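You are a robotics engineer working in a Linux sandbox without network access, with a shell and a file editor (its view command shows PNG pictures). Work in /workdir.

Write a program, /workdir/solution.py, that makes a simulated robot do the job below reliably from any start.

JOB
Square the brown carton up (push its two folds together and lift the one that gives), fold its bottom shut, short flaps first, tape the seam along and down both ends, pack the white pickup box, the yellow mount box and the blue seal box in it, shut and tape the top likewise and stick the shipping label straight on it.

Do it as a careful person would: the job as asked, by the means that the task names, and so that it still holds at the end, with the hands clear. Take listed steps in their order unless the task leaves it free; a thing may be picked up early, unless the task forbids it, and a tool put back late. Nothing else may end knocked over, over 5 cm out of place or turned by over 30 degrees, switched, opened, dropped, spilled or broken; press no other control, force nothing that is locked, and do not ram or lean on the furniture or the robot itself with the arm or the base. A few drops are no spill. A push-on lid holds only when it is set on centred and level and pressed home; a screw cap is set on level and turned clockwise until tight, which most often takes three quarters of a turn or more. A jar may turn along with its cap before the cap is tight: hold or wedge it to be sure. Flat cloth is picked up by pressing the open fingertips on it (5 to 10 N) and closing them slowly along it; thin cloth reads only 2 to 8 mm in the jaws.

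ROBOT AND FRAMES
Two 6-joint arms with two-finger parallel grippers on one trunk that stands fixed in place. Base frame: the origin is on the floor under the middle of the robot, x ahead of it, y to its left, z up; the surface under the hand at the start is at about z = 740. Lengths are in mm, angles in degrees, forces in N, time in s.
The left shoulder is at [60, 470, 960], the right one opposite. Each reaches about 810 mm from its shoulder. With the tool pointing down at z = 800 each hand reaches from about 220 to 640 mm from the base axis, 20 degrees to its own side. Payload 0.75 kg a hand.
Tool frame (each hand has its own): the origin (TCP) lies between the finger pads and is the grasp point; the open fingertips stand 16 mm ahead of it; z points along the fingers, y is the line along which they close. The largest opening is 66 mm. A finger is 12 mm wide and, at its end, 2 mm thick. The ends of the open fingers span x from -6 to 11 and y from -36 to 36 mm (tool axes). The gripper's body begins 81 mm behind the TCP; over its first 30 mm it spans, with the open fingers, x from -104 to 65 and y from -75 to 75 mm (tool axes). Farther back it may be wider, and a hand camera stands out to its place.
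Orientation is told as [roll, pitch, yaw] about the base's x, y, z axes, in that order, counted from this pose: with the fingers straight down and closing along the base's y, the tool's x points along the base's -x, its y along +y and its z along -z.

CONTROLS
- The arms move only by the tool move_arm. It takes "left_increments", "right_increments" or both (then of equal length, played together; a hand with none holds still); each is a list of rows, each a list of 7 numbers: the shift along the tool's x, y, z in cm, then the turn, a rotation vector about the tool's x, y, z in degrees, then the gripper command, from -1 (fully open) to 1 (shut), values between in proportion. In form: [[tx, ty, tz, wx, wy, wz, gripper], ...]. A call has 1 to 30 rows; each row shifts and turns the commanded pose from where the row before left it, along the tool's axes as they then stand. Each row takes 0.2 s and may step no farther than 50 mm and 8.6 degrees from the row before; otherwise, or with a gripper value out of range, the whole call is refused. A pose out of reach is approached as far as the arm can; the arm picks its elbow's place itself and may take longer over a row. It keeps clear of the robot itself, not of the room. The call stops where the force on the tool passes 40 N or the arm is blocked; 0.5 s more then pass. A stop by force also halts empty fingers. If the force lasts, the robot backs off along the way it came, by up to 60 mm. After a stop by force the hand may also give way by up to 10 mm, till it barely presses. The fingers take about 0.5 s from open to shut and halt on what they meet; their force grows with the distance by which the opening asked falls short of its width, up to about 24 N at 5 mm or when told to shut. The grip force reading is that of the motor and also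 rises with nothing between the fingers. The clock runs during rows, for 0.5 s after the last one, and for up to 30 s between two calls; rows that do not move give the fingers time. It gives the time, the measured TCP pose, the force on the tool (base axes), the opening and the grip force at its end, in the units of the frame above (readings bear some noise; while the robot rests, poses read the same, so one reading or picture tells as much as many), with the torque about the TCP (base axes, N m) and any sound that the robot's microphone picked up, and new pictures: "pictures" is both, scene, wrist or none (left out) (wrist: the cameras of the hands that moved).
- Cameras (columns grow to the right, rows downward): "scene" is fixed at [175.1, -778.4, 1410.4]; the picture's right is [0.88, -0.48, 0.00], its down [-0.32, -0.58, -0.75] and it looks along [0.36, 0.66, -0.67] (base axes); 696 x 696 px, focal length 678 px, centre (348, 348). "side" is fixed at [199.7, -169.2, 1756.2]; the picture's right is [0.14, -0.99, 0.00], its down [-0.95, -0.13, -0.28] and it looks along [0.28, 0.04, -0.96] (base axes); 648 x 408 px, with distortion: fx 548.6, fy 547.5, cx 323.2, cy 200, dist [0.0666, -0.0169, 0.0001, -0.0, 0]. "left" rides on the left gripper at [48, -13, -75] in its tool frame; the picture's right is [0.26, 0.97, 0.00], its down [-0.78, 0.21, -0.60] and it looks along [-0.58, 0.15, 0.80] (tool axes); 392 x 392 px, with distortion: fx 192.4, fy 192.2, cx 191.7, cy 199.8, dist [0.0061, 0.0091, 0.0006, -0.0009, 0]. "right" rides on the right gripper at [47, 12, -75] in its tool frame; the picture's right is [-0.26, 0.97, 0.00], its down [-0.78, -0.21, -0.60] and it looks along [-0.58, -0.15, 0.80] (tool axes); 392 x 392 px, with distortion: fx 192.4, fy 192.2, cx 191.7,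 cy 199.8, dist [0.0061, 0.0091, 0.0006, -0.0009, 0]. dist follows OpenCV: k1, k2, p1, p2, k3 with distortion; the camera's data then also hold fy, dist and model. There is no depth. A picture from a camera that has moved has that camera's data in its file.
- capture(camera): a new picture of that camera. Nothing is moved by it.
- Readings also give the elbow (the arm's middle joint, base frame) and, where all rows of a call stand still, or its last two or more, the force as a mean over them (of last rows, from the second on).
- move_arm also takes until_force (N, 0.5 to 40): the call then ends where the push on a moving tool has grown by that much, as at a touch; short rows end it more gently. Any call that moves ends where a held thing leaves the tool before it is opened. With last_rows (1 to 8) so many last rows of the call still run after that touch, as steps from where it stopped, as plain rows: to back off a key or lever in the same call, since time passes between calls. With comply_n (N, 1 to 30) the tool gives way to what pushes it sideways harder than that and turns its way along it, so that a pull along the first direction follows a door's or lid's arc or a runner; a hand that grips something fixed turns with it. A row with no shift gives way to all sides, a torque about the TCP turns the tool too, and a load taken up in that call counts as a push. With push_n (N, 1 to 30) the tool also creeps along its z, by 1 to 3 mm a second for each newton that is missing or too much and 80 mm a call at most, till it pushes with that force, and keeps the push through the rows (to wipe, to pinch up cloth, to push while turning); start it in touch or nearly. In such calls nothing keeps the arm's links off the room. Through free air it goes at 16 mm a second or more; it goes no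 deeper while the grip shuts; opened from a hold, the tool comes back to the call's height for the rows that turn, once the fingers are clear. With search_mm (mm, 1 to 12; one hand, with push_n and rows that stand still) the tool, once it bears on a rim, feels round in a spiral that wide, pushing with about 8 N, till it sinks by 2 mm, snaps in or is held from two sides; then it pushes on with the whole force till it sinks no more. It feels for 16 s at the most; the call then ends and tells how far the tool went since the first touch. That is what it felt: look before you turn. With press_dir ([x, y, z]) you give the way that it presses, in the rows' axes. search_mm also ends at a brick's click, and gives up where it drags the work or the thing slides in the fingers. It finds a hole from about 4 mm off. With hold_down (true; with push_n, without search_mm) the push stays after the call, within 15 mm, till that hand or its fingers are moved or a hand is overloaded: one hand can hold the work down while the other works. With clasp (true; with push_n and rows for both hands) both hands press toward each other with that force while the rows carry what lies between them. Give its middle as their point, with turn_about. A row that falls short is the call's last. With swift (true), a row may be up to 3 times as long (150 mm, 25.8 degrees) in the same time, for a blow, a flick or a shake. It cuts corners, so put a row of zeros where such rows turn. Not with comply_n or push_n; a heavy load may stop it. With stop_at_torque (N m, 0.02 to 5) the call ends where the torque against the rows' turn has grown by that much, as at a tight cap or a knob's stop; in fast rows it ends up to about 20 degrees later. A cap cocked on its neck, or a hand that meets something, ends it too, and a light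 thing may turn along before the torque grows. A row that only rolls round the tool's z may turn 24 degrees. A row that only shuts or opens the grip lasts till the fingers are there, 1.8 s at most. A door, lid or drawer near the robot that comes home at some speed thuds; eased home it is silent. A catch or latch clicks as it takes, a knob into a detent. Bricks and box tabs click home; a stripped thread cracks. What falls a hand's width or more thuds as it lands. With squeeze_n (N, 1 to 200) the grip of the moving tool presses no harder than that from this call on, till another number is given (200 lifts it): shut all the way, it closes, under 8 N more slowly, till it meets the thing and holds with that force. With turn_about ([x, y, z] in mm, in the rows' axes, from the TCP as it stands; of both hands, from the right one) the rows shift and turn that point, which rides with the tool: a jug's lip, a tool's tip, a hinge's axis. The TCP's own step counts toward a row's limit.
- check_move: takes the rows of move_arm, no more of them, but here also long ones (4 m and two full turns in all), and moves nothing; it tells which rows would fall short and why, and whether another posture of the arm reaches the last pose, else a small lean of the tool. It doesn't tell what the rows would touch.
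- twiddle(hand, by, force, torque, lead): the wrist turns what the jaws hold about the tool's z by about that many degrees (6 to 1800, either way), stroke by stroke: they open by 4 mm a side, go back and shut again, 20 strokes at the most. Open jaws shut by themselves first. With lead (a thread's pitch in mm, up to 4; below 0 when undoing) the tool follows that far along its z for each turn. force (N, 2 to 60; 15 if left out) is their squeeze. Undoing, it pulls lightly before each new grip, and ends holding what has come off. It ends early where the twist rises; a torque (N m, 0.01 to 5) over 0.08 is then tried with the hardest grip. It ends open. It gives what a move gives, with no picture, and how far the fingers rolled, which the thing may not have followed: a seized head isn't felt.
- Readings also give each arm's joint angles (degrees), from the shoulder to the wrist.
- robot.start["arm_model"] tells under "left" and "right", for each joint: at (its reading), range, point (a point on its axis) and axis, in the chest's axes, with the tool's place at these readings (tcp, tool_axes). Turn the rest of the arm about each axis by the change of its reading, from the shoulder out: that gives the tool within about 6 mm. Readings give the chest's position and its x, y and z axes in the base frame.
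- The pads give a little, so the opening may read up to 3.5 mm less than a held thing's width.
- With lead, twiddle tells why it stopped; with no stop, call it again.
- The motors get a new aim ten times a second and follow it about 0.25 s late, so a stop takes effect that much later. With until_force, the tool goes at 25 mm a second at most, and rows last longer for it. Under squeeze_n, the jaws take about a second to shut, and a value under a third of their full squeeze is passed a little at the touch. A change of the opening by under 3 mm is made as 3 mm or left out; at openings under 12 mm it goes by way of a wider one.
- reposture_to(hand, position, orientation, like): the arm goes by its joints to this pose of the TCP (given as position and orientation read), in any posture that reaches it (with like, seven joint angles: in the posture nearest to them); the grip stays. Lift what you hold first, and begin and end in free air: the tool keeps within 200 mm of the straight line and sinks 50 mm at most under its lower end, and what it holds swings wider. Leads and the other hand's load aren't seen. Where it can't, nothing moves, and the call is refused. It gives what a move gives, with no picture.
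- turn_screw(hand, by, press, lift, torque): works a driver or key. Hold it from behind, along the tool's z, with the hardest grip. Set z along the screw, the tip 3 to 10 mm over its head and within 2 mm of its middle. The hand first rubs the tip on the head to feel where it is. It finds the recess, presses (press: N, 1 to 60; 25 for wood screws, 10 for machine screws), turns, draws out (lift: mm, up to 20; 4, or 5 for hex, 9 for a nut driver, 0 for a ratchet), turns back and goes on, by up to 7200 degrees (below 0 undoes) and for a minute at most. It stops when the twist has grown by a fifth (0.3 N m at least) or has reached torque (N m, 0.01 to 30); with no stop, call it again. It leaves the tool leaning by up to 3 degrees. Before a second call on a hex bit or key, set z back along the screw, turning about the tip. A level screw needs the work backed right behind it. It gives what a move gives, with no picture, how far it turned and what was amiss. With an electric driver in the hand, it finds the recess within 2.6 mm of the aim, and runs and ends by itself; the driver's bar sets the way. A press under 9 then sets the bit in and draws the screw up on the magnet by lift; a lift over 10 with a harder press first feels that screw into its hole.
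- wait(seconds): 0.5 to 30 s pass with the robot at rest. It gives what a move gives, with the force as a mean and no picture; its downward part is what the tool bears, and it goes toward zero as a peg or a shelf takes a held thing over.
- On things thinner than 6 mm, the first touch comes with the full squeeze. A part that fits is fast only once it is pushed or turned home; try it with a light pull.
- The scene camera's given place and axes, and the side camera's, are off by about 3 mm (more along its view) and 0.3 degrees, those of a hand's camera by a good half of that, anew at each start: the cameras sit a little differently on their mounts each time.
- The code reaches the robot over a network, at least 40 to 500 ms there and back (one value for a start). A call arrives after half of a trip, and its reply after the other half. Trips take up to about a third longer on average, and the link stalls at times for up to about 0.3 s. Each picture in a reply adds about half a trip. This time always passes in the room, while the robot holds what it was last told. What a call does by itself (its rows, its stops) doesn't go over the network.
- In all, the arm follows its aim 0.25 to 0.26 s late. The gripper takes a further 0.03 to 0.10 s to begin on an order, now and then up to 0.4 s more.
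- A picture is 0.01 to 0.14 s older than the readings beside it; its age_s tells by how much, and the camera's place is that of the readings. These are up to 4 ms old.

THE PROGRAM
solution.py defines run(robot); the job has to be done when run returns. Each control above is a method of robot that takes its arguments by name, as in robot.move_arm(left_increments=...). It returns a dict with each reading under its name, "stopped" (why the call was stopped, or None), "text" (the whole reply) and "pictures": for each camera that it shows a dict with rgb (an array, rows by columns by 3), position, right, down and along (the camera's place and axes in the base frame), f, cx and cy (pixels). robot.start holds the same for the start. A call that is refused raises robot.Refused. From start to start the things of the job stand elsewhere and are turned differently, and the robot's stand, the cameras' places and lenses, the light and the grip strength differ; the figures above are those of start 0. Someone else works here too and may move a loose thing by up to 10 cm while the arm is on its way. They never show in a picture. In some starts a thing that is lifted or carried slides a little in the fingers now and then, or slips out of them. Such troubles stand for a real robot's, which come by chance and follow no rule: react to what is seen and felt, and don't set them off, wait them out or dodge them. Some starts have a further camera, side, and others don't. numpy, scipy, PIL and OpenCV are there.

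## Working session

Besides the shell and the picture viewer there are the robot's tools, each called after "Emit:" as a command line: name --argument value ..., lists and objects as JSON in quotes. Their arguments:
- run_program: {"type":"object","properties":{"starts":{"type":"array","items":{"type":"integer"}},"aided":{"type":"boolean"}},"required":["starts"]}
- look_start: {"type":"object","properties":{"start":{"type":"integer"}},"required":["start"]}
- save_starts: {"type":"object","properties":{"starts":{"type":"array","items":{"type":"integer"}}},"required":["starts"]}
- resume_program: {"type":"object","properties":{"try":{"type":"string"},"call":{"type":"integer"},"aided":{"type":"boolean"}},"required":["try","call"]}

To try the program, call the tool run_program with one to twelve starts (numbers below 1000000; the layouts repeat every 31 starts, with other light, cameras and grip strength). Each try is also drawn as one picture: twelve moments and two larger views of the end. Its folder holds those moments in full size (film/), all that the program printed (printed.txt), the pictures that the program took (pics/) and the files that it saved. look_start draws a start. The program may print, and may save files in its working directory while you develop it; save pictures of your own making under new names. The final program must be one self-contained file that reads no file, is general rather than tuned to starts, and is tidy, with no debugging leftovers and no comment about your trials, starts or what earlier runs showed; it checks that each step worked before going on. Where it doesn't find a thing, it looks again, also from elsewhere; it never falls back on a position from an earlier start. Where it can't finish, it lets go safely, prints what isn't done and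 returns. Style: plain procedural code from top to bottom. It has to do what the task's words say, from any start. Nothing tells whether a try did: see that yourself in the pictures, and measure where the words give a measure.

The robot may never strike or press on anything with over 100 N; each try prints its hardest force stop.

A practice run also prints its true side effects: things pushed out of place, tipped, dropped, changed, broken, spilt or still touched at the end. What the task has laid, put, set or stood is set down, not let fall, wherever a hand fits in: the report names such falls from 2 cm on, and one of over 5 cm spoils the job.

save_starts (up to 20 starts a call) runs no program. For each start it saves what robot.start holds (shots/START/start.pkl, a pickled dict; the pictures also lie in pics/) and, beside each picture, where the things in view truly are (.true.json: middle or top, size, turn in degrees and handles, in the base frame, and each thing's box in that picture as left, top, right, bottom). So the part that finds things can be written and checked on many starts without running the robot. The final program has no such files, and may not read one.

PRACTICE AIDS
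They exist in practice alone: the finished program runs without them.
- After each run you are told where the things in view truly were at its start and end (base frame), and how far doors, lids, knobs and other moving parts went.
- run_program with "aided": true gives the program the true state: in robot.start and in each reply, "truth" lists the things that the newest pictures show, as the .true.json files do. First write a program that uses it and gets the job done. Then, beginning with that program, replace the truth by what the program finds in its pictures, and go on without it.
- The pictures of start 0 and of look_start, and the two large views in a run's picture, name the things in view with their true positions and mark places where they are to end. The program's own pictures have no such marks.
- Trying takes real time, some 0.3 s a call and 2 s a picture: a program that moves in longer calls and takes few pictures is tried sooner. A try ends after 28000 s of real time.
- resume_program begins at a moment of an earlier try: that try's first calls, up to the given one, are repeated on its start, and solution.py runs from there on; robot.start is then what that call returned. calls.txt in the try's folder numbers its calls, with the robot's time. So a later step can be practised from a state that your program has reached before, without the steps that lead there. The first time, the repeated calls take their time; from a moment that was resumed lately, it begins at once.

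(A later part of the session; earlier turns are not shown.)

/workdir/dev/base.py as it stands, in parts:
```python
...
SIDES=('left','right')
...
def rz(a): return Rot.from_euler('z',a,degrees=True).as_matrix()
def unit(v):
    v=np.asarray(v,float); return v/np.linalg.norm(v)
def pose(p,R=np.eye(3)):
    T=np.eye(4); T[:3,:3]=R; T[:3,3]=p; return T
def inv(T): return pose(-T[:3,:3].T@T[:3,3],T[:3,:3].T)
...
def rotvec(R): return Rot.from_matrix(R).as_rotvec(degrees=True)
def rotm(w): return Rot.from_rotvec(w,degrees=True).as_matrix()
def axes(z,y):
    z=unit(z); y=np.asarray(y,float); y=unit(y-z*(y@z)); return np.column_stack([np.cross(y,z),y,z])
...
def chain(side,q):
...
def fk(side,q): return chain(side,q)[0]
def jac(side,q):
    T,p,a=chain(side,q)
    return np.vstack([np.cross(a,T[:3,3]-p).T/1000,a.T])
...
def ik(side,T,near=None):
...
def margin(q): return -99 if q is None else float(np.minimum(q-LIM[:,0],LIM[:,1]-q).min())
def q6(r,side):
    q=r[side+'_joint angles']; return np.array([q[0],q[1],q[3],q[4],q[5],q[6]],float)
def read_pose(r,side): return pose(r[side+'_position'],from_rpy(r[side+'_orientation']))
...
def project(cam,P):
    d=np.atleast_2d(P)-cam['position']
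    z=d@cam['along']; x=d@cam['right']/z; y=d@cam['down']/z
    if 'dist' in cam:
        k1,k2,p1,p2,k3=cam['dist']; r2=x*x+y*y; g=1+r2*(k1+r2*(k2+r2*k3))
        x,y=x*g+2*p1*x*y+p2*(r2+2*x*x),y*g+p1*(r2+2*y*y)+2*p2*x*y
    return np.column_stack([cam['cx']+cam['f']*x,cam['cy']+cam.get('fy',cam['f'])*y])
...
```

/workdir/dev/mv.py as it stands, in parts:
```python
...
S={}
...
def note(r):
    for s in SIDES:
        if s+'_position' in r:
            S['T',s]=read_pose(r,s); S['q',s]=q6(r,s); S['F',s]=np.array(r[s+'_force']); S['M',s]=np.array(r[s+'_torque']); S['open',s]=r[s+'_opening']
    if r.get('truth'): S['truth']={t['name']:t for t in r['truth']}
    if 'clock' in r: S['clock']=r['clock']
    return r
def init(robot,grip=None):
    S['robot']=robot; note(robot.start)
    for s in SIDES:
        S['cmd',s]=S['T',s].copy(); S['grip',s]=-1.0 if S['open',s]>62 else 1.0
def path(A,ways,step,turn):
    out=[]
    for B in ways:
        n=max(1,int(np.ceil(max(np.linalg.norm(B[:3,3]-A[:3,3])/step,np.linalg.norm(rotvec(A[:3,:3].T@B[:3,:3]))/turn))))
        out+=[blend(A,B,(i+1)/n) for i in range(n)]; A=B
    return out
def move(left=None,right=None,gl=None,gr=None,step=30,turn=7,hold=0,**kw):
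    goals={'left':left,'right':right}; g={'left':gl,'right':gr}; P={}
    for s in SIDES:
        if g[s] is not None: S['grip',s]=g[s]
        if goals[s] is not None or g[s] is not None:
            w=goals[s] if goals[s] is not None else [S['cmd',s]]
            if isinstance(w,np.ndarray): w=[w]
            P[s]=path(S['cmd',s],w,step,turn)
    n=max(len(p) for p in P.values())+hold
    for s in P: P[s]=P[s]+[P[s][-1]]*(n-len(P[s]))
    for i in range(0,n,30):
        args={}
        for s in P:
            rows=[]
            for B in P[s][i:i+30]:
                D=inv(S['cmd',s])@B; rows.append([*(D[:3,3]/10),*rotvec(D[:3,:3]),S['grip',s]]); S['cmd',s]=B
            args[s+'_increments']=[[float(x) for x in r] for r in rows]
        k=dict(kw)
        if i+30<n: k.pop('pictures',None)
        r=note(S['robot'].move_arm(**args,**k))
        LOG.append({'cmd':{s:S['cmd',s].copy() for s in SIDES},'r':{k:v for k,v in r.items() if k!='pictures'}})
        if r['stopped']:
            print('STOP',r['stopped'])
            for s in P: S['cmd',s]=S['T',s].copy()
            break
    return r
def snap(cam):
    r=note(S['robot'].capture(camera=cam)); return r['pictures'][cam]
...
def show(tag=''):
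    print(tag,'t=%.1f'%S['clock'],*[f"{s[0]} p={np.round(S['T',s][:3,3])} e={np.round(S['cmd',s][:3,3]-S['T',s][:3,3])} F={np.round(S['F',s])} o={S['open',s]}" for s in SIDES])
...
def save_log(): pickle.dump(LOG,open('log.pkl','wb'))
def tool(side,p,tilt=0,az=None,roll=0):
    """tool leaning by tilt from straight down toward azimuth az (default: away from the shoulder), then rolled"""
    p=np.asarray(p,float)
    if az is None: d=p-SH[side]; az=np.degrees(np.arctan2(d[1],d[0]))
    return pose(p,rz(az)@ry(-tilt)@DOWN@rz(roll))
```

Emit:
run_program --starts '[5,36]' --aided true

```text
start 5: the program ran to its end; ended at 155 s after 39 calls; force stops 0; side effects: none; picture: runs/004_start5/film.png
truly, at the start (base frame, mm): white pickup box middle [364.0, -401.0, 757.0], turned 100.0 degrees; brown carton inside top [415.0, -75.0, 818.0], turned -90.0 degrees; yellow mount box middle [383.0, 258.0, 760.0], turned -71.0 degrees; blue seal box middle [341.0, 111.0, 755.0], turned -126.0 degrees; shipping label middle [490.0, -450.0, 815.0], turned -90.0 degrees; brown carton left bottom flap middle [375.0, -40.0, 748.0], turned to 0.0 degrees (shut 90.0, open 0.0); brown carton back bottom flap middle [371.0, -225.0, 751.0], turned to 0.0 degrees (shut 90.0, open 0.0); brown carton front bottom flap middle [371.0, -75.0, 742.0], turned to 0.0 degrees (shut 90.0, open 0.0); brown carton right bottom flap middle [375.0, -260.0, 744.0], turned to -0.0 degrees (shut 90.0, open 0.0); brown carton left wall middle [460.0, -40.0, 748.0], turned to 2.0 degrees (shut 90.0, open 0.0); brown carton back wall middle [460.0, -225.0, 751.0], turned to 178.0 degrees (shut 90.0, open 0.0); brown carton right wall middle [460.0, -260.0, 744.0], turned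 to 2.0 degrees (shut 90.0, open 0.0); red tape gun middle [524.0, 231.0, 769.0], turned -80.0 degrees; brown carton left top flap middle [545.0, -40.0, 748.0], turned to 0.0 degrees (shut 90.0, open 0.0); brown carton back top flap middle [549.0, -225.0, 751.0], turned to 0.0 degrees (shut 90.0, open 0.0); brown carton right top flap middle [545.0, -260.0, 744.0], turned to -0.0 degrees (shut 90.0, open 0.0)
truly, at the end (base frame, mm): white pickup box middle [364.0, -401.0, 757.0], turned 100.0 degrees; brown carton inside top [415.0, -75.0, 818.0], turned -90.0 degrees; yellow mount box middle [383.0, 258.0, 760.0], turned -71.0 degrees; blue seal box middle [341.0, 111.0, 755.0], turned -126.0 degrees; shipping label middle [490.0, -450.0, 815.0], turned -90.0 degrees; label feeder middle [516.0, -450.0, 777.0], turned -90.0 degrees; brown carton right bottom flap middle [375.0, -260.0, 744.0], turned to -0.0 degrees (shut 90.0, open 0.0); brown carton right wall middle [460.0, -260.0, 744.0], turned to 2.0 degrees (shut 90.0, open 0.0); brown carton back bottom flap middle [371.0, -225.0, 751.0], turned to 0.0 degrees (shut 90.0, open 0.0); brown carton back wall middle [460.0, -225.0, 751.0], turned to 178.0 degrees (shut 90.0, open 0.0); red tape gun middle [524.0, 231.0, 769.0], turned -80.0 degrees; brown carton right top flap middle [545.0, -260.0, 744.0], turned to -0.0 degrees (shut 90.0, open 0.0); brown carton back top flap middle [549.0, -225.0, 751.0], turned to 0.0 degrees (shut 90.0, open 0.0)
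truly, parts that move: brown carton left bottom flap turns from 90 (shut) to 0 (open) degrees: 0 at the start, 0 to 0 on the way, 0 at the end; brown carton back bottom flap turns from 90 (shut) to 0 (open) degrees: 0 at the start, 0 to 0 on the way, 0 at the end; brown carton front bottom flap turns from 90 (shut) to 0 (open) degrees: 0 at the start, 0 to 0 on the way, 0 at the end; brown carton right bottom flap turns from 90 (shut) to 0 (open) degrees: -0 at the start, -0 to -0 on the way, -0 at the end; brown carton left wall turns from 90 (shut) to 0 (open) degrees: 2 at the start, 2 to 2 on the way, 2 at the end; brown carton back wall turns from 90 (shut) to 0 (open) degrees: 178 at the start, 178 to 178 on the way, 178 at the end; brown carton right wall turns from 90 (shut) to 0 (open) degrees: 2 at the start, 2 to 2 on the way, 2 at the end; brown carton left top flap turns from 90 (shut) to 0 (open) degrees: 0 at the start, 0 to 0 on the way, 0 at the end

start 36: the program ran to its end; ended at 163 s after 39 calls; force stops 0; side effects: none; picture: runs/004_start36/film.png
truly, at the start (base frame, mm): white pickup box middle [364.0, -401.0, 757.0], turned 100.0 degrees; brown carton inside top [415.0, -75.0, 818.0], turned -90.0 degrees; yellow mount box middle [383.0, 258.0, 760.0], turned -71.0 degrees; blue seal box middle [341.0, 111.0, 755.0], turned -126.0 degrees; shipping label middle [490.0, -450.0, 815.0], turned -90.0 degrees; brown carton left bottom flap middle [375.0, -40.0, 748.0], turned to 0.0 degrees (shut 90.0, open 0.0); brown carton left wall middle [460.0, -40.0, 748.0], turned to 2.0 degrees (shut 90.0, open 0.0); brown carton front bottom flap middle [371.0, -75.0, 742.0], turned to 0.0 degrees (shut 90.0,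 open 0.0); brown carton back bottom flap middle [371.0, -225.0, 751.0], turned to 0.0 degrees (shut 90.0, open 0.0); brown carton back wall middle [460.0, -225.0, 751.0], turned to 178.0 degrees (shut 90.0, open 0.0); red tape gun middle [524.0, 231.0, 769.0], turned -80.0 degrees; brown carton left top flap middle [545.0, -40.0, 748.0], turned to 0.0 degrees (shut 90.0, open 0.0); brown carton front top flap middle [549.0, -75.0, 742.0], turned to 0.0 degrees (shut 90.0, open 0.0); brown carton back top flap middle [549.0, -225.0, 751.0], turned to 0.0 degrees (shut 90.0, open 0.0); label feeder middle [516.0, -450.0, 777.0], turned -90.0 degrees
truly, at the end (base frame, mm): white pickup box middle [364.0, -401.0, 757.0], turned 100.0 degrees; brown carton inside top [415.0, -75.0, 818.0], turned -90.0 degrees; yellow mount box middle [383.0, 258.0, 760.0], turned -71.0 degrees; blue seal box middle [341.0, 111.0, 755.0], turned -126.0 degrees; shipping label middle [490.0, -450.0, 815.0], turned -90.0 degrees; label feeder middle [516.0, -450.0, 777.0], turned -90.0 degrees; brown carton right bottom flap middle [375.0, -260.0, 744.0], turned to -0.0 degrees (shut 90.0, open 0.0); brown carton back bottom flap middle [371.0, -225.0, 751.0], turned to 0.0 degrees (shut 90.0, open 0.0); brown carton back wall middle [460.0, -225.0, 751.0], turned to 178.0 degrees (shut 90.0, open 0.0); red tape gun middle [524.0, 231.0, 769.0], turned -80.0 degrees; brown carton back top flap middle [549.0, -225.0, 751.0], turned to 0.0 degrees (shut 90.0, open 0.0)
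truly, parts that move: brown carton left bottom flap turns from 90 (shut) to 0 (open) degrees: 0 at the start, 0 to 0 on the way, 0 at the end; brown carton left wall turns from 90 (shut) to 0 (open) degrees: 2 at the start, 2 to 2 on the way, 2 at the end; brown carton front bottom flap turns from 90 (shut) to 0 (open) degrees: 0 at the start, 0 to 0 on the way, 0 at the end; brown carton back bottom flap turns from 90 (shut) to 0 (open) degrees: 0 at the start, 0 to 0 on the way, 0 at the end; brown carton back wall turns from 90 (shut) to 0 (open) degrees: 178 at the start, 178 to 178 on the way, 178 at the end; brown carton left top flap turns from 90 (shut) to 0 (open) degrees: 0 at the start, 0 to 0 on the way, 0 at the end; brown carton front top flap turns from 90 (shut) to 0 (open) degrees: 0 at the start, 0 to 0 on the way, 0 at the end; brown carton back top flap turns from 90 (shut) to 0 (open) degrees: 0 at the start, 0 to 0 on the way, 0 at the end
```

```bash
cd /workdir/dev; cat > fr.py <<'EOF'
from base import *
np.set_printoptions(precision=2,suppress=True,linewidth=160)
for run in ['004_start5','004_start36']:
    L=pickle.load(open(f'../runs/{run}/log.pkl','rb'))
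    for side in SIDES:
        E=[];TAU=[]
        for l in L:
            if l.get('side')!=side: continue
            r=l['r']; T=read_pose(r,side); q=ik(side,T,q6(r,side)); qc=ik(side,l['cmd'][side],q)
            tau=jac(side,q).T@np.r_[r[side+'_mean force'] if side+'_mean force' in r else r[side+'_force'],r[side+'_torque']]
            E.append(qc-q); TAU.append(tau)
        E=np.array(E);TAU=np.array(TAU)
        print(run,side,'|err|',np.median(np.abs(E),0),'mean',E.mean(0),'|tau|',np.median(np.abs(TAU),0))
        print('   k',np.array([-(E[:,i]@TAU[:,i])/(E[:,i]@E[:,i]) for i in range(6)]),'corr',np.array([np.corrcoef(E[:,i],TAU[:,i])[0,1] for i in range(6)]))
        if run=='004_start5' and side=='left': print(np.hstack([E,TAU]))
from PIL import Image
L=pickle.load(open('../runs/004_start5/log.pkl','rb'))
P=[l['pic']['rgb'] for l in L if 'pic' in l]
Image.fromarray(np.vstack([np.hstack(P[i:i+4]) for i in (0,4,16)])).save('/tmp/a.png')
EOF
python3 fr.py
```

```text
004_start5 left |err| [0.07 0.54 0.37 0.23 0.21 0.26] mean [-0.04 -0.3   0.06  0.18 -0.09 -0.09] |tau| [0.82 0.8  3.43 0.13 2.6  0.07]
   k [-1.74  0.27  5.84  0.24  3.53 -0.01] corr [ 0.15  0.3  -0.61 -0.29 -0.31 -0.03]
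[[-0.18 -1.14  0.35  0.38 -0.22 -0.42 -0.93  0.01 -4.18  0.11 -3.06 -0.06]
 [-0.01 -0.96  0.19  0.03 -0.13  0.27  0.41  0.77 -3.22 -0.09 -1.9   0.11]
 [ 0.01 -0.01  0.39  0.05 -0.38  0.08  0.96  2.34  4.65 -0.29  3.94 -0.09]
 [ 0.02 -1.12  0.41  0.14 -0.19 -0.38 -0.54  0.42 -3.73  0.12 -2.46  0.06]
 [-0.01 -0.47 -0.09  0.03  0.25 -0.2  -0.16  0.62 -2.62  0.   -1.25  0.07]
 [-0.13  0.56 -0.41  0.43 -0.07 -0.26  1.26  0.44  3.27 -0.27  2.14 -0.07]
 [-0.01  0.36 -0.29  0.3   0.18 -0.08  0.7   1.18  3.81 -0.33  2.64 -0.05]
 [-0.14 -1.25  0.54  0.41 -0.33 -0.03 -0.98  1.08 -3.17  0.09 -2.11 -0.12]
 [ 0.02 -0.95  0.61  0.45 -0.28 -0.3  -0.6   0.49 -2.61 -0.04 -1.41 -0.1 ]
 [-0.06 -0.77  0.02 -0.11  0.42 -0.02 -1.26  1.06 -3.    0.24 -2.74 -0.08]
 [-0.11  0.51 -0.42  0.36 -0.01 -0.08  0.96  1.03  3.9  -0.35  2.74 -0.1 ]
 [ 0.09  0.49 -0.42 -0.23 -0.12  0.5  -0.32  0.83  3.59  0.14  2.72  0.06]
 [ 0.08 -0.94  0.38  0.25  0.19 -0.67  1.49  0.74 -3.03 -0.22 -2.56  0.11]
 [-0.01  0.36 -0.23  0.23 -0.28 -0.26 -1.63  0.13  3.04  0.45  2.1  -0.01]
 [-0.08  0.42 -0.33  0.07 -0.09  0.28  0.31  1.53  4.45 -0.1   3.12 -0.08]
 [-0.07  0.05  0.26  0.16 -0.45  0.17 -0.44  2.53  5.11  0.13  4.04  0.02]]
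004_start5 right |err| [0.17 0.29 0.34 0.33 0.26 0.26] mean [-0.1   0.03 -0.04  0.2  -0.18 -0.25] |tau| [0.22 0.86 3.44 0.09 2.05 0.05]
   k [-0.43 -0.87  5.46 -0.07  1.86 -0.01] corr [ 0.2   0.33 -0.74  0.14 -0.07 -0.06]
004_start36 left |err| [0.07 0.62 0.36 0.22 0.11 0.27] mean [-0.05 -0.21 -0.1   0.2  -0.1  -0.11] |tau| [0.81 0.87 3.2  0.15 2.34 0.06]
   k [-0.69  0.22  5.61 -0.03  0.87  0.03] corr [ 0.06  0.13 -0.72 -0.01 -0.04 -0.15]
004_start36 right |err| [0.13 0.39 0.46 0.29 0.25 0.4 ] mean [-0.11 -0.01 -0.09  0.31 -0.11 -0.37] |tau| [0.22 0.82 3.46 0.06 2.13 0.05]
   k [-0.6  -0.92  5.45 -0.07 -0.45  0.01] corr [ 0.23  0.41 -0.83  0.11  0.22  0.08]
```

View /tmp/a.png

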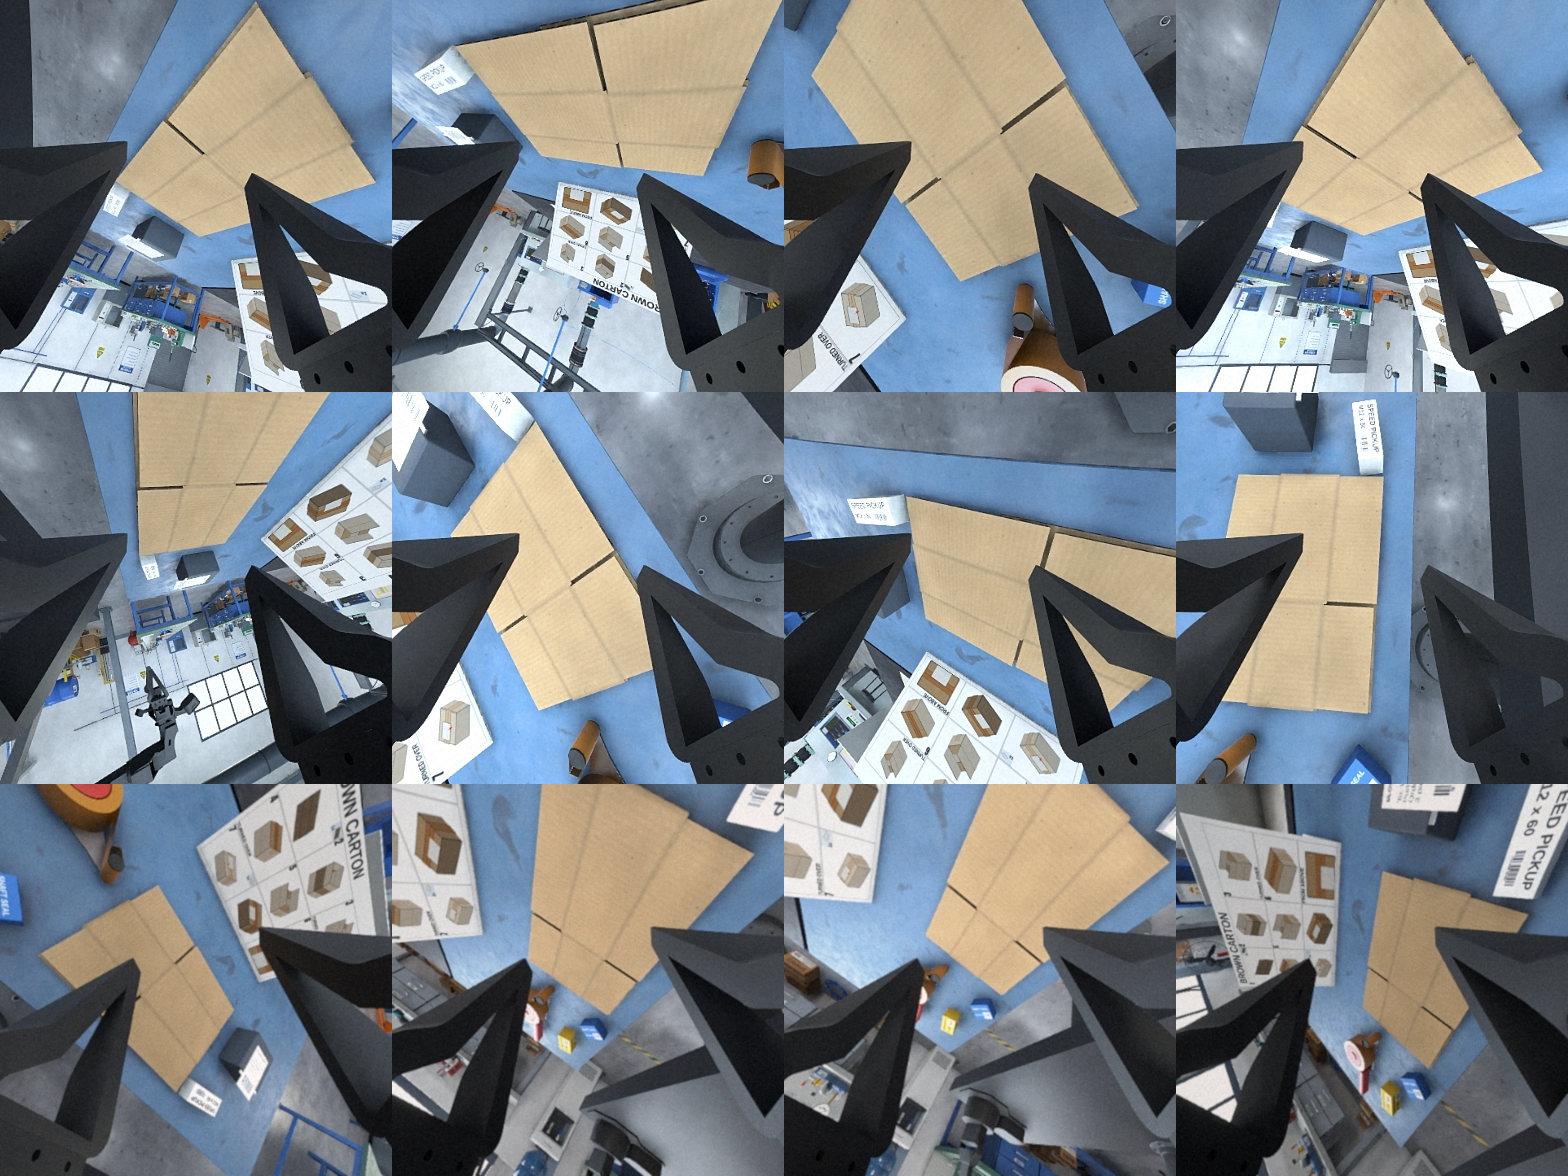

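```bash
cd /workdir/dev; cat > cal1.py <<'EOF'
from base import *
from scipy.optimize import least_squares
from scipy.ndimage import map_coordinates, gaussian_filter
from PIL import Image
np.set_printoptions(precision=1,suppress=True,linewidth=170)
def brown(rgb):
    f=gaussian_filter(rgb.astype(float),(0.7,0.7,0)); return np.clip((f[...,0]-f[...,2])/60,-0.3,1)
# flat carton at start 5: u=-y from y=35, v=x-460
def W(u,v,z): return np.array([460+v,35-u,z],float)
def zt(u): return 747+5.3*min(u,150)/150
def segs(hv=126.5,g=3):
    out=[]
    for sv in (-1,1):
        out+=[(W(8,sv*hv,zt(8)),W(142,sv*hv,zt(142)),np.array([sv,0,0.])),(W(158,sv*hv,752.3),W(362,sv*hv,752.3),np.array([sv,0,0.]))]
        out+=[(W(g,sv*58,747),W(g,sv*122,747),np.array([0,1.,0])),(W(370-g,sv*58,752.3),W(370-g,sv*122,752.3),np.array([0,-1.,0]))]
    out+=[(W(0,-46,747),W(0,46,747),np.array([0,1.,0])),(W(370,-46,752.3),W(370,46,752.3),np.array([0,-1.,0]))]
    return out
def moved(cam,x):
    c=dict(cam); R=rotm(x[3:]); c['position']=cam['position']+x[:3]
    for k in ('right','down','along'): c[k]=R@cam[k]
    return c
def fit(cam,fm):
    B=brown(cam['rgb']); x=np.zeros(6)
    for rad in (22,14,8,4,3,3):
        c=moved(cam,x); P=[];D=[];N=[]
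        for a,b,n in segs():
            t=np.linspace(0,1,int(np.linalg.norm(b-a)/5))[:,None]; p=a+(b-a)*t
            if (c['position']-a)@n>0: p=p.copy(); p[:,2]=741 if abs(n[0])>0.5 or n[1]>0 else 746
            P.append(p); D.append(np.tile(unit(b-a),(len(p),1))); N.append(np.tile(n,(len(p),1)))
        P=np.vstack(P);D=np.vstack(D);N=np.vstack(N)
        px=project(c,P); d=project(c,P+D)-px; d/=np.linalg.norm(d,axis=1)[:,None]; n=np.c_[d[:,1],-d[:,0]]
        n*=np.sign(((project(c,P+N)-px)*n).sum(1))[:,None]
        s=np.arange(-rad,rad+.01,0.25); Q=px[:,None]+s[None,:,None]*n[:,None]
        v=map_coordinates(B,[Q[...,1]-0.5,Q[...,0]-0.5],order=1,mode='nearest'); g=-np.gradient(v,axis=1)*4
        k=g.argmax(1); e=px+s[k][:,None]*n
        ok=(g.max(1)>0.2)&(e>4).all(1)&(e<388).all(1); ei=np.clip(e.astype(int),0,391); ok&=~fm[ei[:,1],ei[:,0]]
        f=lambda x:np.r_[((project(moved(cam,x),P[ok])-e[ok])*n[ok]).sum(1),x[:3]/40,x[3:]/20]
        sol=least_squares(f,x,loss='soft_l1',f_scale=0.7); x=sol.x
    cov=np.linalg.inv(sol.jac.T@sol.jac)
    return x,np.median(np.abs(sol.fun)),ok.sum(),np.sqrt(np.diag(cov))
if __name__=='__main__':
  OUT=[]
  for run in ['004_start5','004_start36']:
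    L=pickle.load(open(f'../runs/{run}/log.pkl','rb'))
    for side in SIDES:
        ls=[l for l in L if l.get('side')==side]
        mx=np.percentile([l['pic']['rgb'].max(2) for l in ls],80,axis=0); fm=cv2.dilate((mx<125).astype(np.uint8),np.ones((7,7)))>0
        for l in ls:
            cam=l['pic']; x,res,n,sd=fit(cam,fm); T=read_pose(l['r'],side); q=q6(l['r'],side)
            R=rotm(x[3:]); tcp=cam['position']+x[:3]+R@(T[:3,3]-cam['position'])-T[:3,3]
            OUT.append(dict(run=run,side=side,q=q,T=T,dp=tcp,w=x[3:],res=res,n=n,sd=sd,cmd=l['cmd'][side]))
            if run=='004_start5': print(side[0],q.round(),'dp',tcp,'w',x[3:],'wtool',T[:3,:3].T@x[3:],'%.2f'%res,n,sd[:3].max().round(1))
  pickle.dump(OUT,open('cal1.pkl','wb'))
EOF
python3 cal1.py
```

```text
l [ 52.  31.  75.  19.  58. -17.] dp [0.2 0.6 3. ] w [ 0.6 -1.5 -2.1] wtool [-0.8  0.4  2.5] 0.25 180 1.7
l [ 68.  24.  88. -24.  32.  59.] dp [-2.  -0.3  2. ] w [ 1.6 -1.9 -2.4] wtool [-0.3 -0.3  3.4] 0.27 195 1.6
l [53. 54. 38. 16. 65. 88.] dp [-1.3 -8.2  3.9] w [ 2.  -1.6 -1.6] wtool [-1.1 -1.7  2.2] 0.27 132 1.8
l [ 56.  33.  81.   9.  44. -12.] dp [0.9 0.9 3.2] w [ 0.8 -1.3 -2.2] wtool [-0.5  0.3  2.6] 0.23 150 1.7
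l [ 60.   6. 111.  -8.  21. -28.] dp [1.4 4.7 5.4] w [ 1.2 -1.5 -2.2] wtool [0.1 0.1 2.9] 0.25 165 5.0
l [58. 33. 79. 31. 35. 76.] dp [-3.2 -5.8  3.3] w [ 1.6 -1.9 -1.9] wtool [-1.  -1.1  2.8] 0.24 155 1.7
l [62. 45. 58. 20. 49. 42.] dp [-3.1 -0.1 -0.2] w [ 0.7 -2.2 -2.3] wtool [-0.8 -0.5  3.1] 0.28 158 2.8
l [ 59.  34.  75.  35.  32. 115.] dp [-1.3 -0.7  1.2] w [ 0.4 -2.  -1.6] wtool [ 0.1 -0.2  2.6] 0.25 163 4.3
l [ 63.  34.  78.  21.  23. 116.] dp [-4.1 -5.7  1.2] w [ 1.6 -2.4 -1.7] wtool [-0.  -1.1  3.2] 0.25 180 1.6
l [39. 27. 86. 45. 50. 34.] dp [-2.2 -1.5  6.2] w [ 1.1 -1.8 -1.7] wtool [-1.1 -0.7  2.4] 0.25 169 1.6
l [59. 36. 64. 21. 52. 97.] dp [-3.7 -7.2  2.5] w [ 1.7 -2.1 -1.8] wtool [-0.5 -1.7  2.7] 0.25 170 1.8
l [ 67.  41.  63.  -6.  46. 136.] dp [-3.8 -1.7 -1.8] w [ 1.3 -2.4 -2.1] wtool [ 0.8 -0.9  3.2] 0.26 150 2.0
l [ 68.  23.  95. -45.  50.  -4.] dp [1.2 1.  6.9] w [ 1.8 -0.8 -2.1] wtool [-0.5  0.2  2.8] 0.25 193 1.8
l [  74.   27.   74.  -49.   51. -164.] dp [ -4.3 -10.9   4.2] w [ 3.1 -1.8 -1.2] wtool [ 1.  -0.8  3.6] 0.25 185 2.6
l [  51.   38.   57.    2.   58. -131.] dp [ 1.8 -7.2  8.6] w [ 2.2 -1.2 -2. ] wtool [1.5 0.2 2.8] 0.48 164 2.7
l [67. 44. 43. -5. 70. 12.] dp [1.2 6.3 6.3] w [ 0.8 -0.9 -2.5] wtool [-0.1  0.1  2.8] 0.23 148 4.0
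r [  72.   18.   85.  -56.   60. -164.] dp [ -1.7 -15.5  -7.1] w [ 1.   3.5 -1.2] wtool [ 3.1 -1.2  2. ] 0.25 189 2.1
r [ 30. -10. 125.  -1.  36. -99.] dp [-3.  -6.2 -2. ] w [ 3.7 -0.2 -1.6] wtool [ 2.3 -1.6  3. ] 0.28 171 2.7
r [  30.    4.   90.    0.   64. -108.] dp [ 0.3 -1.7  2.6] w [ 3.9  1.4 -0. ] wtool [ 1.9 -3.3  1.5] 0.49 164 4.3
r [ 50. -27. 140. -59.  44. -29.] dp [ -8.2 -11.5 -10.6] w [ 1.8  1.8 -2. ] wtool [-1.8 -0.3  2.7] 0.26 187 2.5
r [ 49.   2. 108.   5.  46.  94.] dp [-6.2 -7.5  0.7] w [ 3.2  1.7 -1.4] wtool [-1.1  2.7  2.6] 0.24 166 2.6
r [48. 34. 44.  5. 95. 61.] dp [ -4.7 -18.2   7.5] w [5.1 2.7 1.3] wtool [-4.5  3.9 -0.8] 0.25 177 3.3
r [ 46.  -3. 123.  12.  32.  25.] dp [-4.2 -8.5 -2.2] w [ 3.   0.7 -2.8] wtool [-2.  -1.1  3.5] 0.25 150 3.3
r [46. 12. 84. 10. 65. 59.] dp [ -6.9 -13.7   3.8] w [ 4.6  1.6 -0.1] wtool [-3.9  2.6  1.3] 0.24 173 3.0
r [46. 22. 75.  1. 79. 73.] dp [-7.6 -6.9  1.5] w [ 3.9  2.4 -0.1] wtool [-2.4  3.9  0.3] 0.25 164 3.0
r [ 48.   9.  87.   8.  76. 114.] dp [ -7.6 -13.1   4.5] w [ 5.3  2.6 -0.1] wtool [0.3 5.8 0.4] 0.25 169 4.0
r [52. 38. 65.  7. 72. 89.] dp [-4.5 -6.2  7. ] w [ 3.7  2.8 -0.8] wtool [-1.2  4.4  1. ] 0.26 131 1.6
r [ 53. -26. 130. -23.  36. 154.] dp [-10.7  -5.4  -8.3] w [ 2.2  1.4 -1.3] wtool [0.5 0.9 2.8] 0.26 209 2.7
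r [59. 30. 68. -2. 70. 84.] dp [-6.5 -8.5  4.4] w [ 3.   3.1 -0.4] wtool [-1.4  3.9  1.2] 0.25 165 3.1
r [ 44.  34.  78.   6.  43. 117.] dp [ -0.2 -10.4   7. ] w [ 3.9  2.  -1.5] wtool [0.3 3.5 3.1] 0.44 172 1.0
r [ 42. -12. 124.  35.  36.  78.] dp [-2.8 -2.9  3.8] w [ 2.8  0.7 -2. ] wtool [-2.   1.5  2.5] 0.25 194 3.5
r [45. 26. 84.  6. 66. 58.] dp [-5.2 -8.4  3.3] w [ 4.   2.  -1.1] wtool [-3.4  2.8  1.3] 0.25 150 1.9
```

```bash
cd /workdir/dev; cat > cal2.py <<'EOF'
from base import *
from scipy.optimize import least_squares
np.set_printoptions(precision=2,suppress=True,linewidth=170)
O=pickle.load(open('cal1.pkl','rb'))
def grav(side,q):
    T,p,a=chain(side,q)
    ms=[(0.8,(p[1]+p[2])/2,1),(0.35,p[2]*0.6+p[3]*0.4,2),(0.4,p[2]*0.2+p[3]*0.8,3),(0.2,p[3]+T[:3,2]*40,4),(0.7,T[:3,3]+T[:3,:3]@[-15,0,-90],5)]
    return np.array([sum(np.cross((c-p[i])/1000,[0,0,-9.81*m])@a[i] for m,c,k in ms if k>=i) for i in range(6)])
keys=sorted({(o['run'],o['side']) for o in O})
for o in O:
    o['q']=ik(o['side'],o['T'],o['q']); o['g']=grav(o['side'],o['q']); o['e']=ik(o['side'],o['cmd'],o['q'])-o['q']
print(np.array([o['g'] for o in O[:5]]))
def model(x,o,mode):
    k=keys.index((o['run'],o['side'])); off=x[k*9:k*9+6]; tp=x[k*9+6:k*9+9]; c=x[36:42]; pl=x[42:48]; fr=x[48:54]
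    dq=off+c*o['g']*('c' in mode)+pl*np.tanh(o['g']/0.05)*('p' in mode)+fr*np.tanh((o['e'])/0.1)*('f' in mode)
    T=fk(o['side'],o['q']+dq); T[:3,3]+=T[:3,:3]@tp*('t' in mode)+[0,0,x[54]]
    return T
def res(x,mode):
    r=[]
    for o in O:
        if o['res']>0.35: continue
        T=model(x,o,mode); r+=[*((T[:3,3]-o['T'][:3,3]-o['dp'])/2),*((rotvec(T[:3,:3]@o['T'][:3,:3].T)-o['w'])/0.3)]
    return np.r_[r,x*0.2]
for mode in ['','c','ct','cpt','cptf']:
    s=least_squares(res,np.zeros(55),args=(mode,),loss='soft_l1'); r=s.fun[:-55].reshape(-1,6)
    print('mode',mode,'rms',r.std(0)*[2,2,2,.3,.3,.3]); print(s.x[:36].reshape(4,9)); print('c',s.x[36:42],'p',s.x[42:48],'f',s.x[48:54],s.x[54])
print(keys)
EOF
python3 cal2.py
```

```text
[[ 0.    8.31  4.19 -0.24  0.3   0.02]
 [ 0.    7.82  4.23  0.22  0.46  0.02]
 [ 0.    9.92  4.32 -0.11  0.3   0.04]
 [ 0.    8.35  4.07 -0.09  0.4   0.01]
 [ 0.    5.99  4.18 -0.02  0.62 -0.04]]
mode  rms [1.69 4.62 2.66 0.55 0.46 0.35]
[[ 0.52  0.09 -0.44 -1.27  0.52 -1.42  0.    0.   -0.  ]
 [-2.05 -1.8   1.96  5.12 -1.   -2.43 -0.    0.   -0.  ]
 [ 0.39 -0.36 -0.07 -1.27  0.47 -1.58  0.    0.   -0.  ]
 [-1.63 -2.44  2.74  4.68 -1.23 -2.16  0.    0.    0.  ]]
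c [0. 0. 0. 0. 0. 0.] p [0. 0. 0. 0. 0. 0.] f [0. 0. 0. 0. 0. 0.] -1.3437564364514698
mode c rms [1.76 4.64 2.57 0.56 0.43 0.35]
[[ 0.51 -0.36  0.08 -1.27  0.57 -1.46  0.    0.   -0.  ]
 [-2.07 -2.21  2.52  5.12 -0.97 -2.46 -0.    0.   -0.  ]
 [ 0.38 -0.82  0.46 -1.25  0.51 -1.64  0.    0.    0.  ]
 [-1.64 -2.83  3.31  4.69 -1.23 -2.19 -0.   -0.   -0.  ]]
c [-0.    0.05 -0.12 -0.29 -0.09  0.79] p [0. 0. 0. 0. 0. 0.] f [0. 0. 0. 0. 0. 0.] -1.6195846283726427
mode ct rms [2.2  3.6  2.26 0.54 0.38 0.26]
[[ 0.49  0.74 -0.24 -1.25  0.28 -1.5   1.39 -1.35 -4.34]
 [-2.02 -2.7   3.    5.11 -0.73 -2.39 -2.09 -1.49  6.93]
 [ 0.26  0.63 -0.27 -1.19  0.22 -1.77  4.03  0.53 -5.27]
 [-1.82 -3.17  3.38  4.74 -0.76 -2.32  0.23 -3.9   8.14]]
c [ 0.    0.05 -0.2  -0.26 -0.    0.18] p [0. 0. 0. 0. 0. 0.] f [0. 0. 0. 0. 0. 0.] 1.9545115750662743
mode cpt rms [2.31 3.58 2.24 0.53 0.37 0.26]
[[ 0.49  1.62 -1.33 -1.24 -0.14 -1.5   1.37 -1.35 -4.35]
 [-2.03 -1.9   1.88  5.11 -1.02 -2.39 -2.3  -1.41  7.74]
 [ 0.26  1.51 -1.37 -1.18 -0.19 -1.77  4.    0.54 -5.25]
 [-1.84 -2.34  2.29  4.75 -1.11 -2.32  0.05 -3.8   8.64]]
c [-0.    0.05 -0.24 -0.33 -0.09  1.72] p [ 0.   -0.93  1.28  0.03  0.45 -0.1 ] f [0. 0. 0. 0. 0. 0.] 1.9290018050519586
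mode cptf rms [2.38 3.58 2.2  0.51 0.37 0.27]
[[ 0.48  1.77 -1.2  -1.29 -0.1  -1.47  1.56 -1.55 -4.72]
 [-2.06 -1.94  2.11  5.08 -1.05 -2.41 -2.3  -1.28  7.89]
 [ 0.25  1.73 -1.25 -1.22 -0.21 -1.77  4.37  0.36 -5.97]
 [-1.86 -2.41  2.51  4.72 -1.12 -2.33 -0.06 -3.82  9.07]]
c [ 0.    0.02 -0.45 -0.48 -0.08  1.49] p [-0.   -0.69  1.95  0.07  0.42 -0.11] f [-0.06  0.11  0.02  0.05 -0.06 -0.05] 2.132293902333611
[('004_start36', 'left'), ('004_start36', 'right'), ('004_start5', 'left'), ('004_start5', 'right')]
```

```bash
cd /workdir
python3 - <<'EOF'
import re
s=open('/workdir/dev/mv.py').read()
s=s.replace("""            S['T',s]=read_pose(r,s); S['q',s]=q6(r,s);""","""            S['Tr',s]=read_pose(r,s); q=ik(s,S['Tr',s],q6(r,s)); q=q6(r,s) if q is None or np.abs(q-q6(r,s)).max()>1.5 else q
            S['q',s]=q+OFF[s]; S['T',s]=fk(s,S['q',s]);""")
s=s.replace("LOG=[]","LOG=[]\nOFF={'left':np.array([0.45,-0.15,-0.25,-1.27,0.5,-1.5]),'right':np.array([-1.85,-2.1,2.35,4.9,-1.1,-2.3])}")
s=s.replace("S['cmd',s]=S['T',s].copy(); S['grip',s]","resync(s); S['grip',s]")
s=s.replace("for s in P: S['cmd',s]=S['T',s].copy()","for s in P: resync(s)")
s=s.replace("def path(","""def resync(s):
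    S['cmd',s]=S['T',s].copy(); S['qc',s]=S['q',s].copy(); S['raw',s]=S['Tr',s].copy()
def path(""")
s=s.replace("""D=inv(S['cmd',s])@B; rows""","""q=ik(s,B,S['qc',s])
                if q is None or margin(q-OFF[s])<0: raise RuntimeError(f'{s} cannot reach {np.round(B[:3,3])} {q}')
                S['qc',s]=q; raw=fk(s,q-OFF[s]); D=inv(S['raw',s])@raw; S['raw',s]=raw; rows""")
s=s.replace("LOG.append({'cmd':{s:S['cmd',s].copy() for s in SIDES},","LOG.append({'cmd':{s:S['raw',s].copy() for s in SIDES},")
s+='''
def joint_ways(side,T,q=None):
    q0=S['qc',side]
    if q is None: q=ik(side,T)
    if q is None: raise RuntimeError(f'{side} cannot reach {np.round(T[:3,3])}')
    n=int(np.abs(q-q0).max()/5)+1
    return [fk(side,q0+(q-q0)*(i+1)/n) for i in range(n)]
def jmove(left=None,right=None,**kw):
    a={s:joint_ways(s,T) for s,T in (('left',left),('right',right)) if T is not None}
    return move(**a,step=45,turn=8,**kw)
def settle(n=2,tol=1.5,**goals):
    for k in range(n):
        a={}
        for s,T in goals.items():
            if np.linalg.norm(T[:3,3]-S['T',s][:3,3])>tol:
                a[s]=fk(s,S['qc',s]+ik(s,T,S['q',s])-S['q',s])
        if a: move(**a)
def goto(left=None,right=None,**kw):
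    move(left=left,right=right,**kw)
    settle(**{s:(T if isinstance(T,np.ndarray) else T[-1]) for s,T in (('left',left),('right',right)) if T is not None})
def shifted(T,d): return pose(T[:3,3]+d,T[:3,:3])
'''
open('/workdir/dev/mv.py','w').write(s)
EOF
cat > solution.py <<'EOF'
import sys; sys.path.insert(0,'/workdir/dev')
from mv import *
def lookat(side,eye,target,roll_dir):
    # tool pose whose camera is at eye and looks at target; tool -x leans toward roll_dir
    m=1 if side=='left' else -1
    al=unit([-.58,.15*m,.8]); dn=unit(np.array([-1.,0,0])-al*(-al[0])); Rc=np.column_stack([np.cross(dn,al),dn,al])
    a=unit(np.array(target,float)-eye); d=np.array(roll_dir,float); d=unit(d-a*(d@a)); R=np.column_stack([np.cross(d,a),d,a])@Rc.T
    return pose(eye-R@[48,-13*m,-75],R)
def run(robot):
    init(robot)
    cam=robot.start['pictures']['scene']; p=cam['position']+cam['along']*330
    for roll in (0,90):
        T=pose(p+cam['right']*60,axes(cam['right'],cam['along'])@rz(roll))
        for g in (1,-1):
            try: jmove(right=T,gr=g,hold=3); snap('scene')
            except RuntimeError as e: print(e)
    jmove(right=tool('right',[330,-300,1000],20))
    for eye,t in (([560,-120,1020],[760,-120,860]),([560,-20,1020],[760,-20,860])):
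        try: jmove(right=lookat('right',np.array(eye,float),np.array(t)+[0,0,110],[0,0,1]),pictures='wrist')
        except RuntimeError as e: print(e)
    jmove(right=tool('right',[330,-300,1000],20))
    for eye,t,rd in (([490,130,950],[500,130,770],[0,1,0]),([500,190,990],[505,240,770],[0,1,0]),([490,170,900],[505,170,770],[0,1,0]),([440,100,880],[530,130,800],[0,0,1])):
        try: jmove(left=lookat('left',np.array(eye,float),t,rd),pictures='wrist'); show()
        except RuntimeError as e: print(e)
    save_log()
EOF
```

```text
(no output)
```

Emit:
run_program --starts '[5]'

```text
start 5: the program ran to its end; ended at 44 s after 15 calls; force stops 0; side effects: none; picture: runs/005_start5/film.png
truly, at the start (base frame, mm): white pickup box middle [364.0, -401.0, 757.0], turned 100.0 degrees; brown carton inside top [415.0, -75.0, 818.0], turned -90.0 degrees; yellow mount box middle [383.0, 258.0, 760.0], turned -71.0 degrees; blue seal box middle [341.0, 111.0, 755.0], turned -126.0 degrees; shipping label middle [490.0, -450.0, 815.0], turned -90.0 degrees; brown carton left bottom flap middle [375.0, -40.0, 748.0], turned to 0.0 degrees (shut 90.0, open 0.0); brown carton back bottom flap middle [371.0, -225.0, 751.0], turned to 0.0 degrees (shut 90.0, open 0.0); brown carton front bottom flap middle [371.0, -75.0, 742.0], turned to 0.0 degrees (shut 90.0, open 0.0); brown carton right bottom flap middle [375.0, -260.0, 744.0], turned to -0.0 degrees (shut 90.0, open 0.0); brown carton left wall middle [460.0, -40.0, 748.0], turned to 2.0 degrees (shut 90.0, open 0.0); brown carton back wall middle [460.0, -225.0, 751.0], turned to 178.0 degrees (shut 90.0, open 0.0); brown carton right wall middle [460.0, -260.0, 744.0], turned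 to 2.0 degrees (shut 90.0, open 0.0); red tape gun middle [524.0, 231.0, 769.0], turned -80.0 degrees; brown carton left top flap middle [545.0, -40.0, 748.0], turned to 0.0 degrees (shut 90.0, open 0.0); brown carton back top flap middle [549.0, -225.0, 751.0], turned to 0.0 degrees (shut 90.0, open 0.0); brown carton right top flap middle [545.0, -260.0, 744.0], turned to -0.0 degrees (shut 90.0, open 0.0)
truly, at the end (base frame, mm): brown carton middle [460.0, -75.0, 742.0], turned -90.0 degrees; white pickup box middle [364.0, -401.0, 757.0], turned 100.0 degrees; brown carton inside top [415.0, -75.0, 818.0], turned -90.0 degrees; yellow mount box middle [383.0, 258.0, 760.0], turned -71.0 degrees; blue seal box middle [341.0, 111.0, 755.0], turned -126.0 degrees; shipping label middle [490.0, -450.0, 815.0], turned -90.0 degrees; red tape gun middle [524.0, 231.0, 769.0], turned -80.0 degrees; brown carton left wall middle [460.0, -40.0, 748.0], turned to 2.0 degrees (shut 90.0, open 0.0); brown carton left top flap middle [545.0, -40.0, 748.0], turned to 0.0 degrees (shut 90.0, open 0.0); brown carton front top flap middle [549.0, -75.0, 742.0], turned to 0.0 degrees (shut 90.0, open 0.0); brown carton left bottom flap middle [375.0, -40.0, 748.0], turned to 0.0 degrees (shut 90.0, open 0.0); brown carton front bottom flap middle [371.0, -75.0, 742.0], turned to 0.0 degrees (shut 90.0, open 0.0); brown carton right bottom flap middle [375.0, -260.0, 744.0], turned to -0.0 degrees (shut 90.0, open 0.0); brown carton back bottom flap middle [371.0, -225.0, 751.0], turned to 0.0 degrees (shut 90.0, open 0.0); brown carton right wall middle [460.0, -260.0, 744.0], turned to 2.0 degrees (shut 90.0, open 0.0); brown carton back wall middle [460.0, -225.0, 751.0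], turned to 178.0 degrees (shut 90.0, open 0.0)
truly, parts that move: brown carton left bottom flap turns from 90 (shut) to 0 (open) degrees: 0 at the start, 0 to 0 on the way, 0 at the end; brown carton back bottom flap turns from 90 (shut) to 0 (open) degrees: 0 at the start, 0 to 0 on the way, 0 at the end; brown carton front bottom flap turns from 90 (shut) to 0 (open) degrees: 0 at the start, 0 to 0 on the way, 0 at the end; brown carton right bottom flap turns from 90 (shut) to 0 (open) degrees: -0 at the start, -0 to -0 on the way, -0 at the end; brown carton left wall turns from 90 (shut) to 0 (open) degrees: 2 at the start, 2 to 2 on the way, 2 at the end; brown carton back wall turns from 90 (shut) to 0 (open) degrees: 178 at the start, 178 to 178 on the way, 178 at the end; brown carton right wall turns from 90 (shut) to 0 (open) degrees: 2 at the start, 2 to 2 on the way, 2 at the end; brown carton left top flap turns from 90 (shut) to 0 (open) degrees: 0 at the start, 0 to 0 on the way, 0 at the end
right cannot reach [646. -19. 993.]
 t=35.2 l p=[496. 122. 860.] e=[0. 3. 0.] F=[ 7. -3.  0.] o=66.0 r p=[ 332. -299.  999.] e=[-2. -1.  1.] F=[ 7.  5. -0.] o=65.7
 t=37.1 l p=[499. 204. 889.] e=[ 4.  1. 12.] F=[ 1. -0. -7.] o=66.0 r p=[ 331. -299.  999.] e=[-1. -1.  1.] F=[5. 4. 0.] o=65.7
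 t=39.9 l p=[504. 162. 818.] e=[-2.  3. -7.] F=[3. 0. 4.] o=66.0 r p=[ 331. -299.  999.] e=[-1. -1.  1.] F=[5. 5. 0.] o=65.7
 t=43.9 l p=[500. 119. 820.] e=[ 2.  1. -2.] F=[-11.   8.   2.] o=66.0 r p=[ 331. -299.  999.] e=[-1. -1.  1.] F=[ 3.  3. -1.] o=65.7
```

```bash
cd /workdir; cat > dev/mont.py <<'EOF'
import sys,glob,os
from PIL import Image, ImageDraw
# usage: mont.py run cols size pattern... ; writes /tmp/a.png
run=sys.argv[1]; cols=int(sys.argv[2]); W=int(sys.argv[3])
if run=='last': run=sorted(glob.glob('/workdir/runs/*'))[-1]
else: run=sorted(glob.glob(f'/workdir/runs/{run}*'))[-1]
crop=None; fs=[]
for p in sys.argv[4:]:
    if p.startswith('crop='): crop=tuple(map(int,p[5:].split(','))) if p[5:] else None; continue
    fs+=[(f,crop) for f in sorted(glob.glob(f'{run}/{p}.png' if '/' in p else f'{run}/pics/{p}.png')) if not os.path.basename(f).startswith('000') or p.startswith('000')]
ims=[]
for f,c in fs:
    im=Image.open(f).convert('RGB')
    if c: im=im.crop(c)
    im=im.resize((W,int(W*im.height/im.width)),Image.LANCZOS); ImageDraw.Draw(im).text((3,3),os.path.basename(f)[:-4],fill=(255,255,0)); ims.append(im)
H=max(i.height for i in ims); rows=(len(ims)+cols-1)//cols
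M=Image.new('RGB',(W*cols,H*rows))
for k,im in enumerate(ims): M.paste(im,(k%cols*W,k//cols*H))
M.save('/tmp/a.png'); print(run,len(ims),M.size)
EOF
ls runs/005*/pics/*.png | xargs -n1 basename | tr '\n' ' '; python3 dev/mont.py last 3 520 '*_scene' '*_right' '*_left'
```

```text
000_left.png 000_right.png 000_scene.png 000_side.png 003_scene.png 005_scene.png 008_scene.png 010_scene.png 013_right.png 016_left.png 017_left.png 019_left.png 020_left.png /workdir/runs/005_start5 9 (1560, 1560)
```

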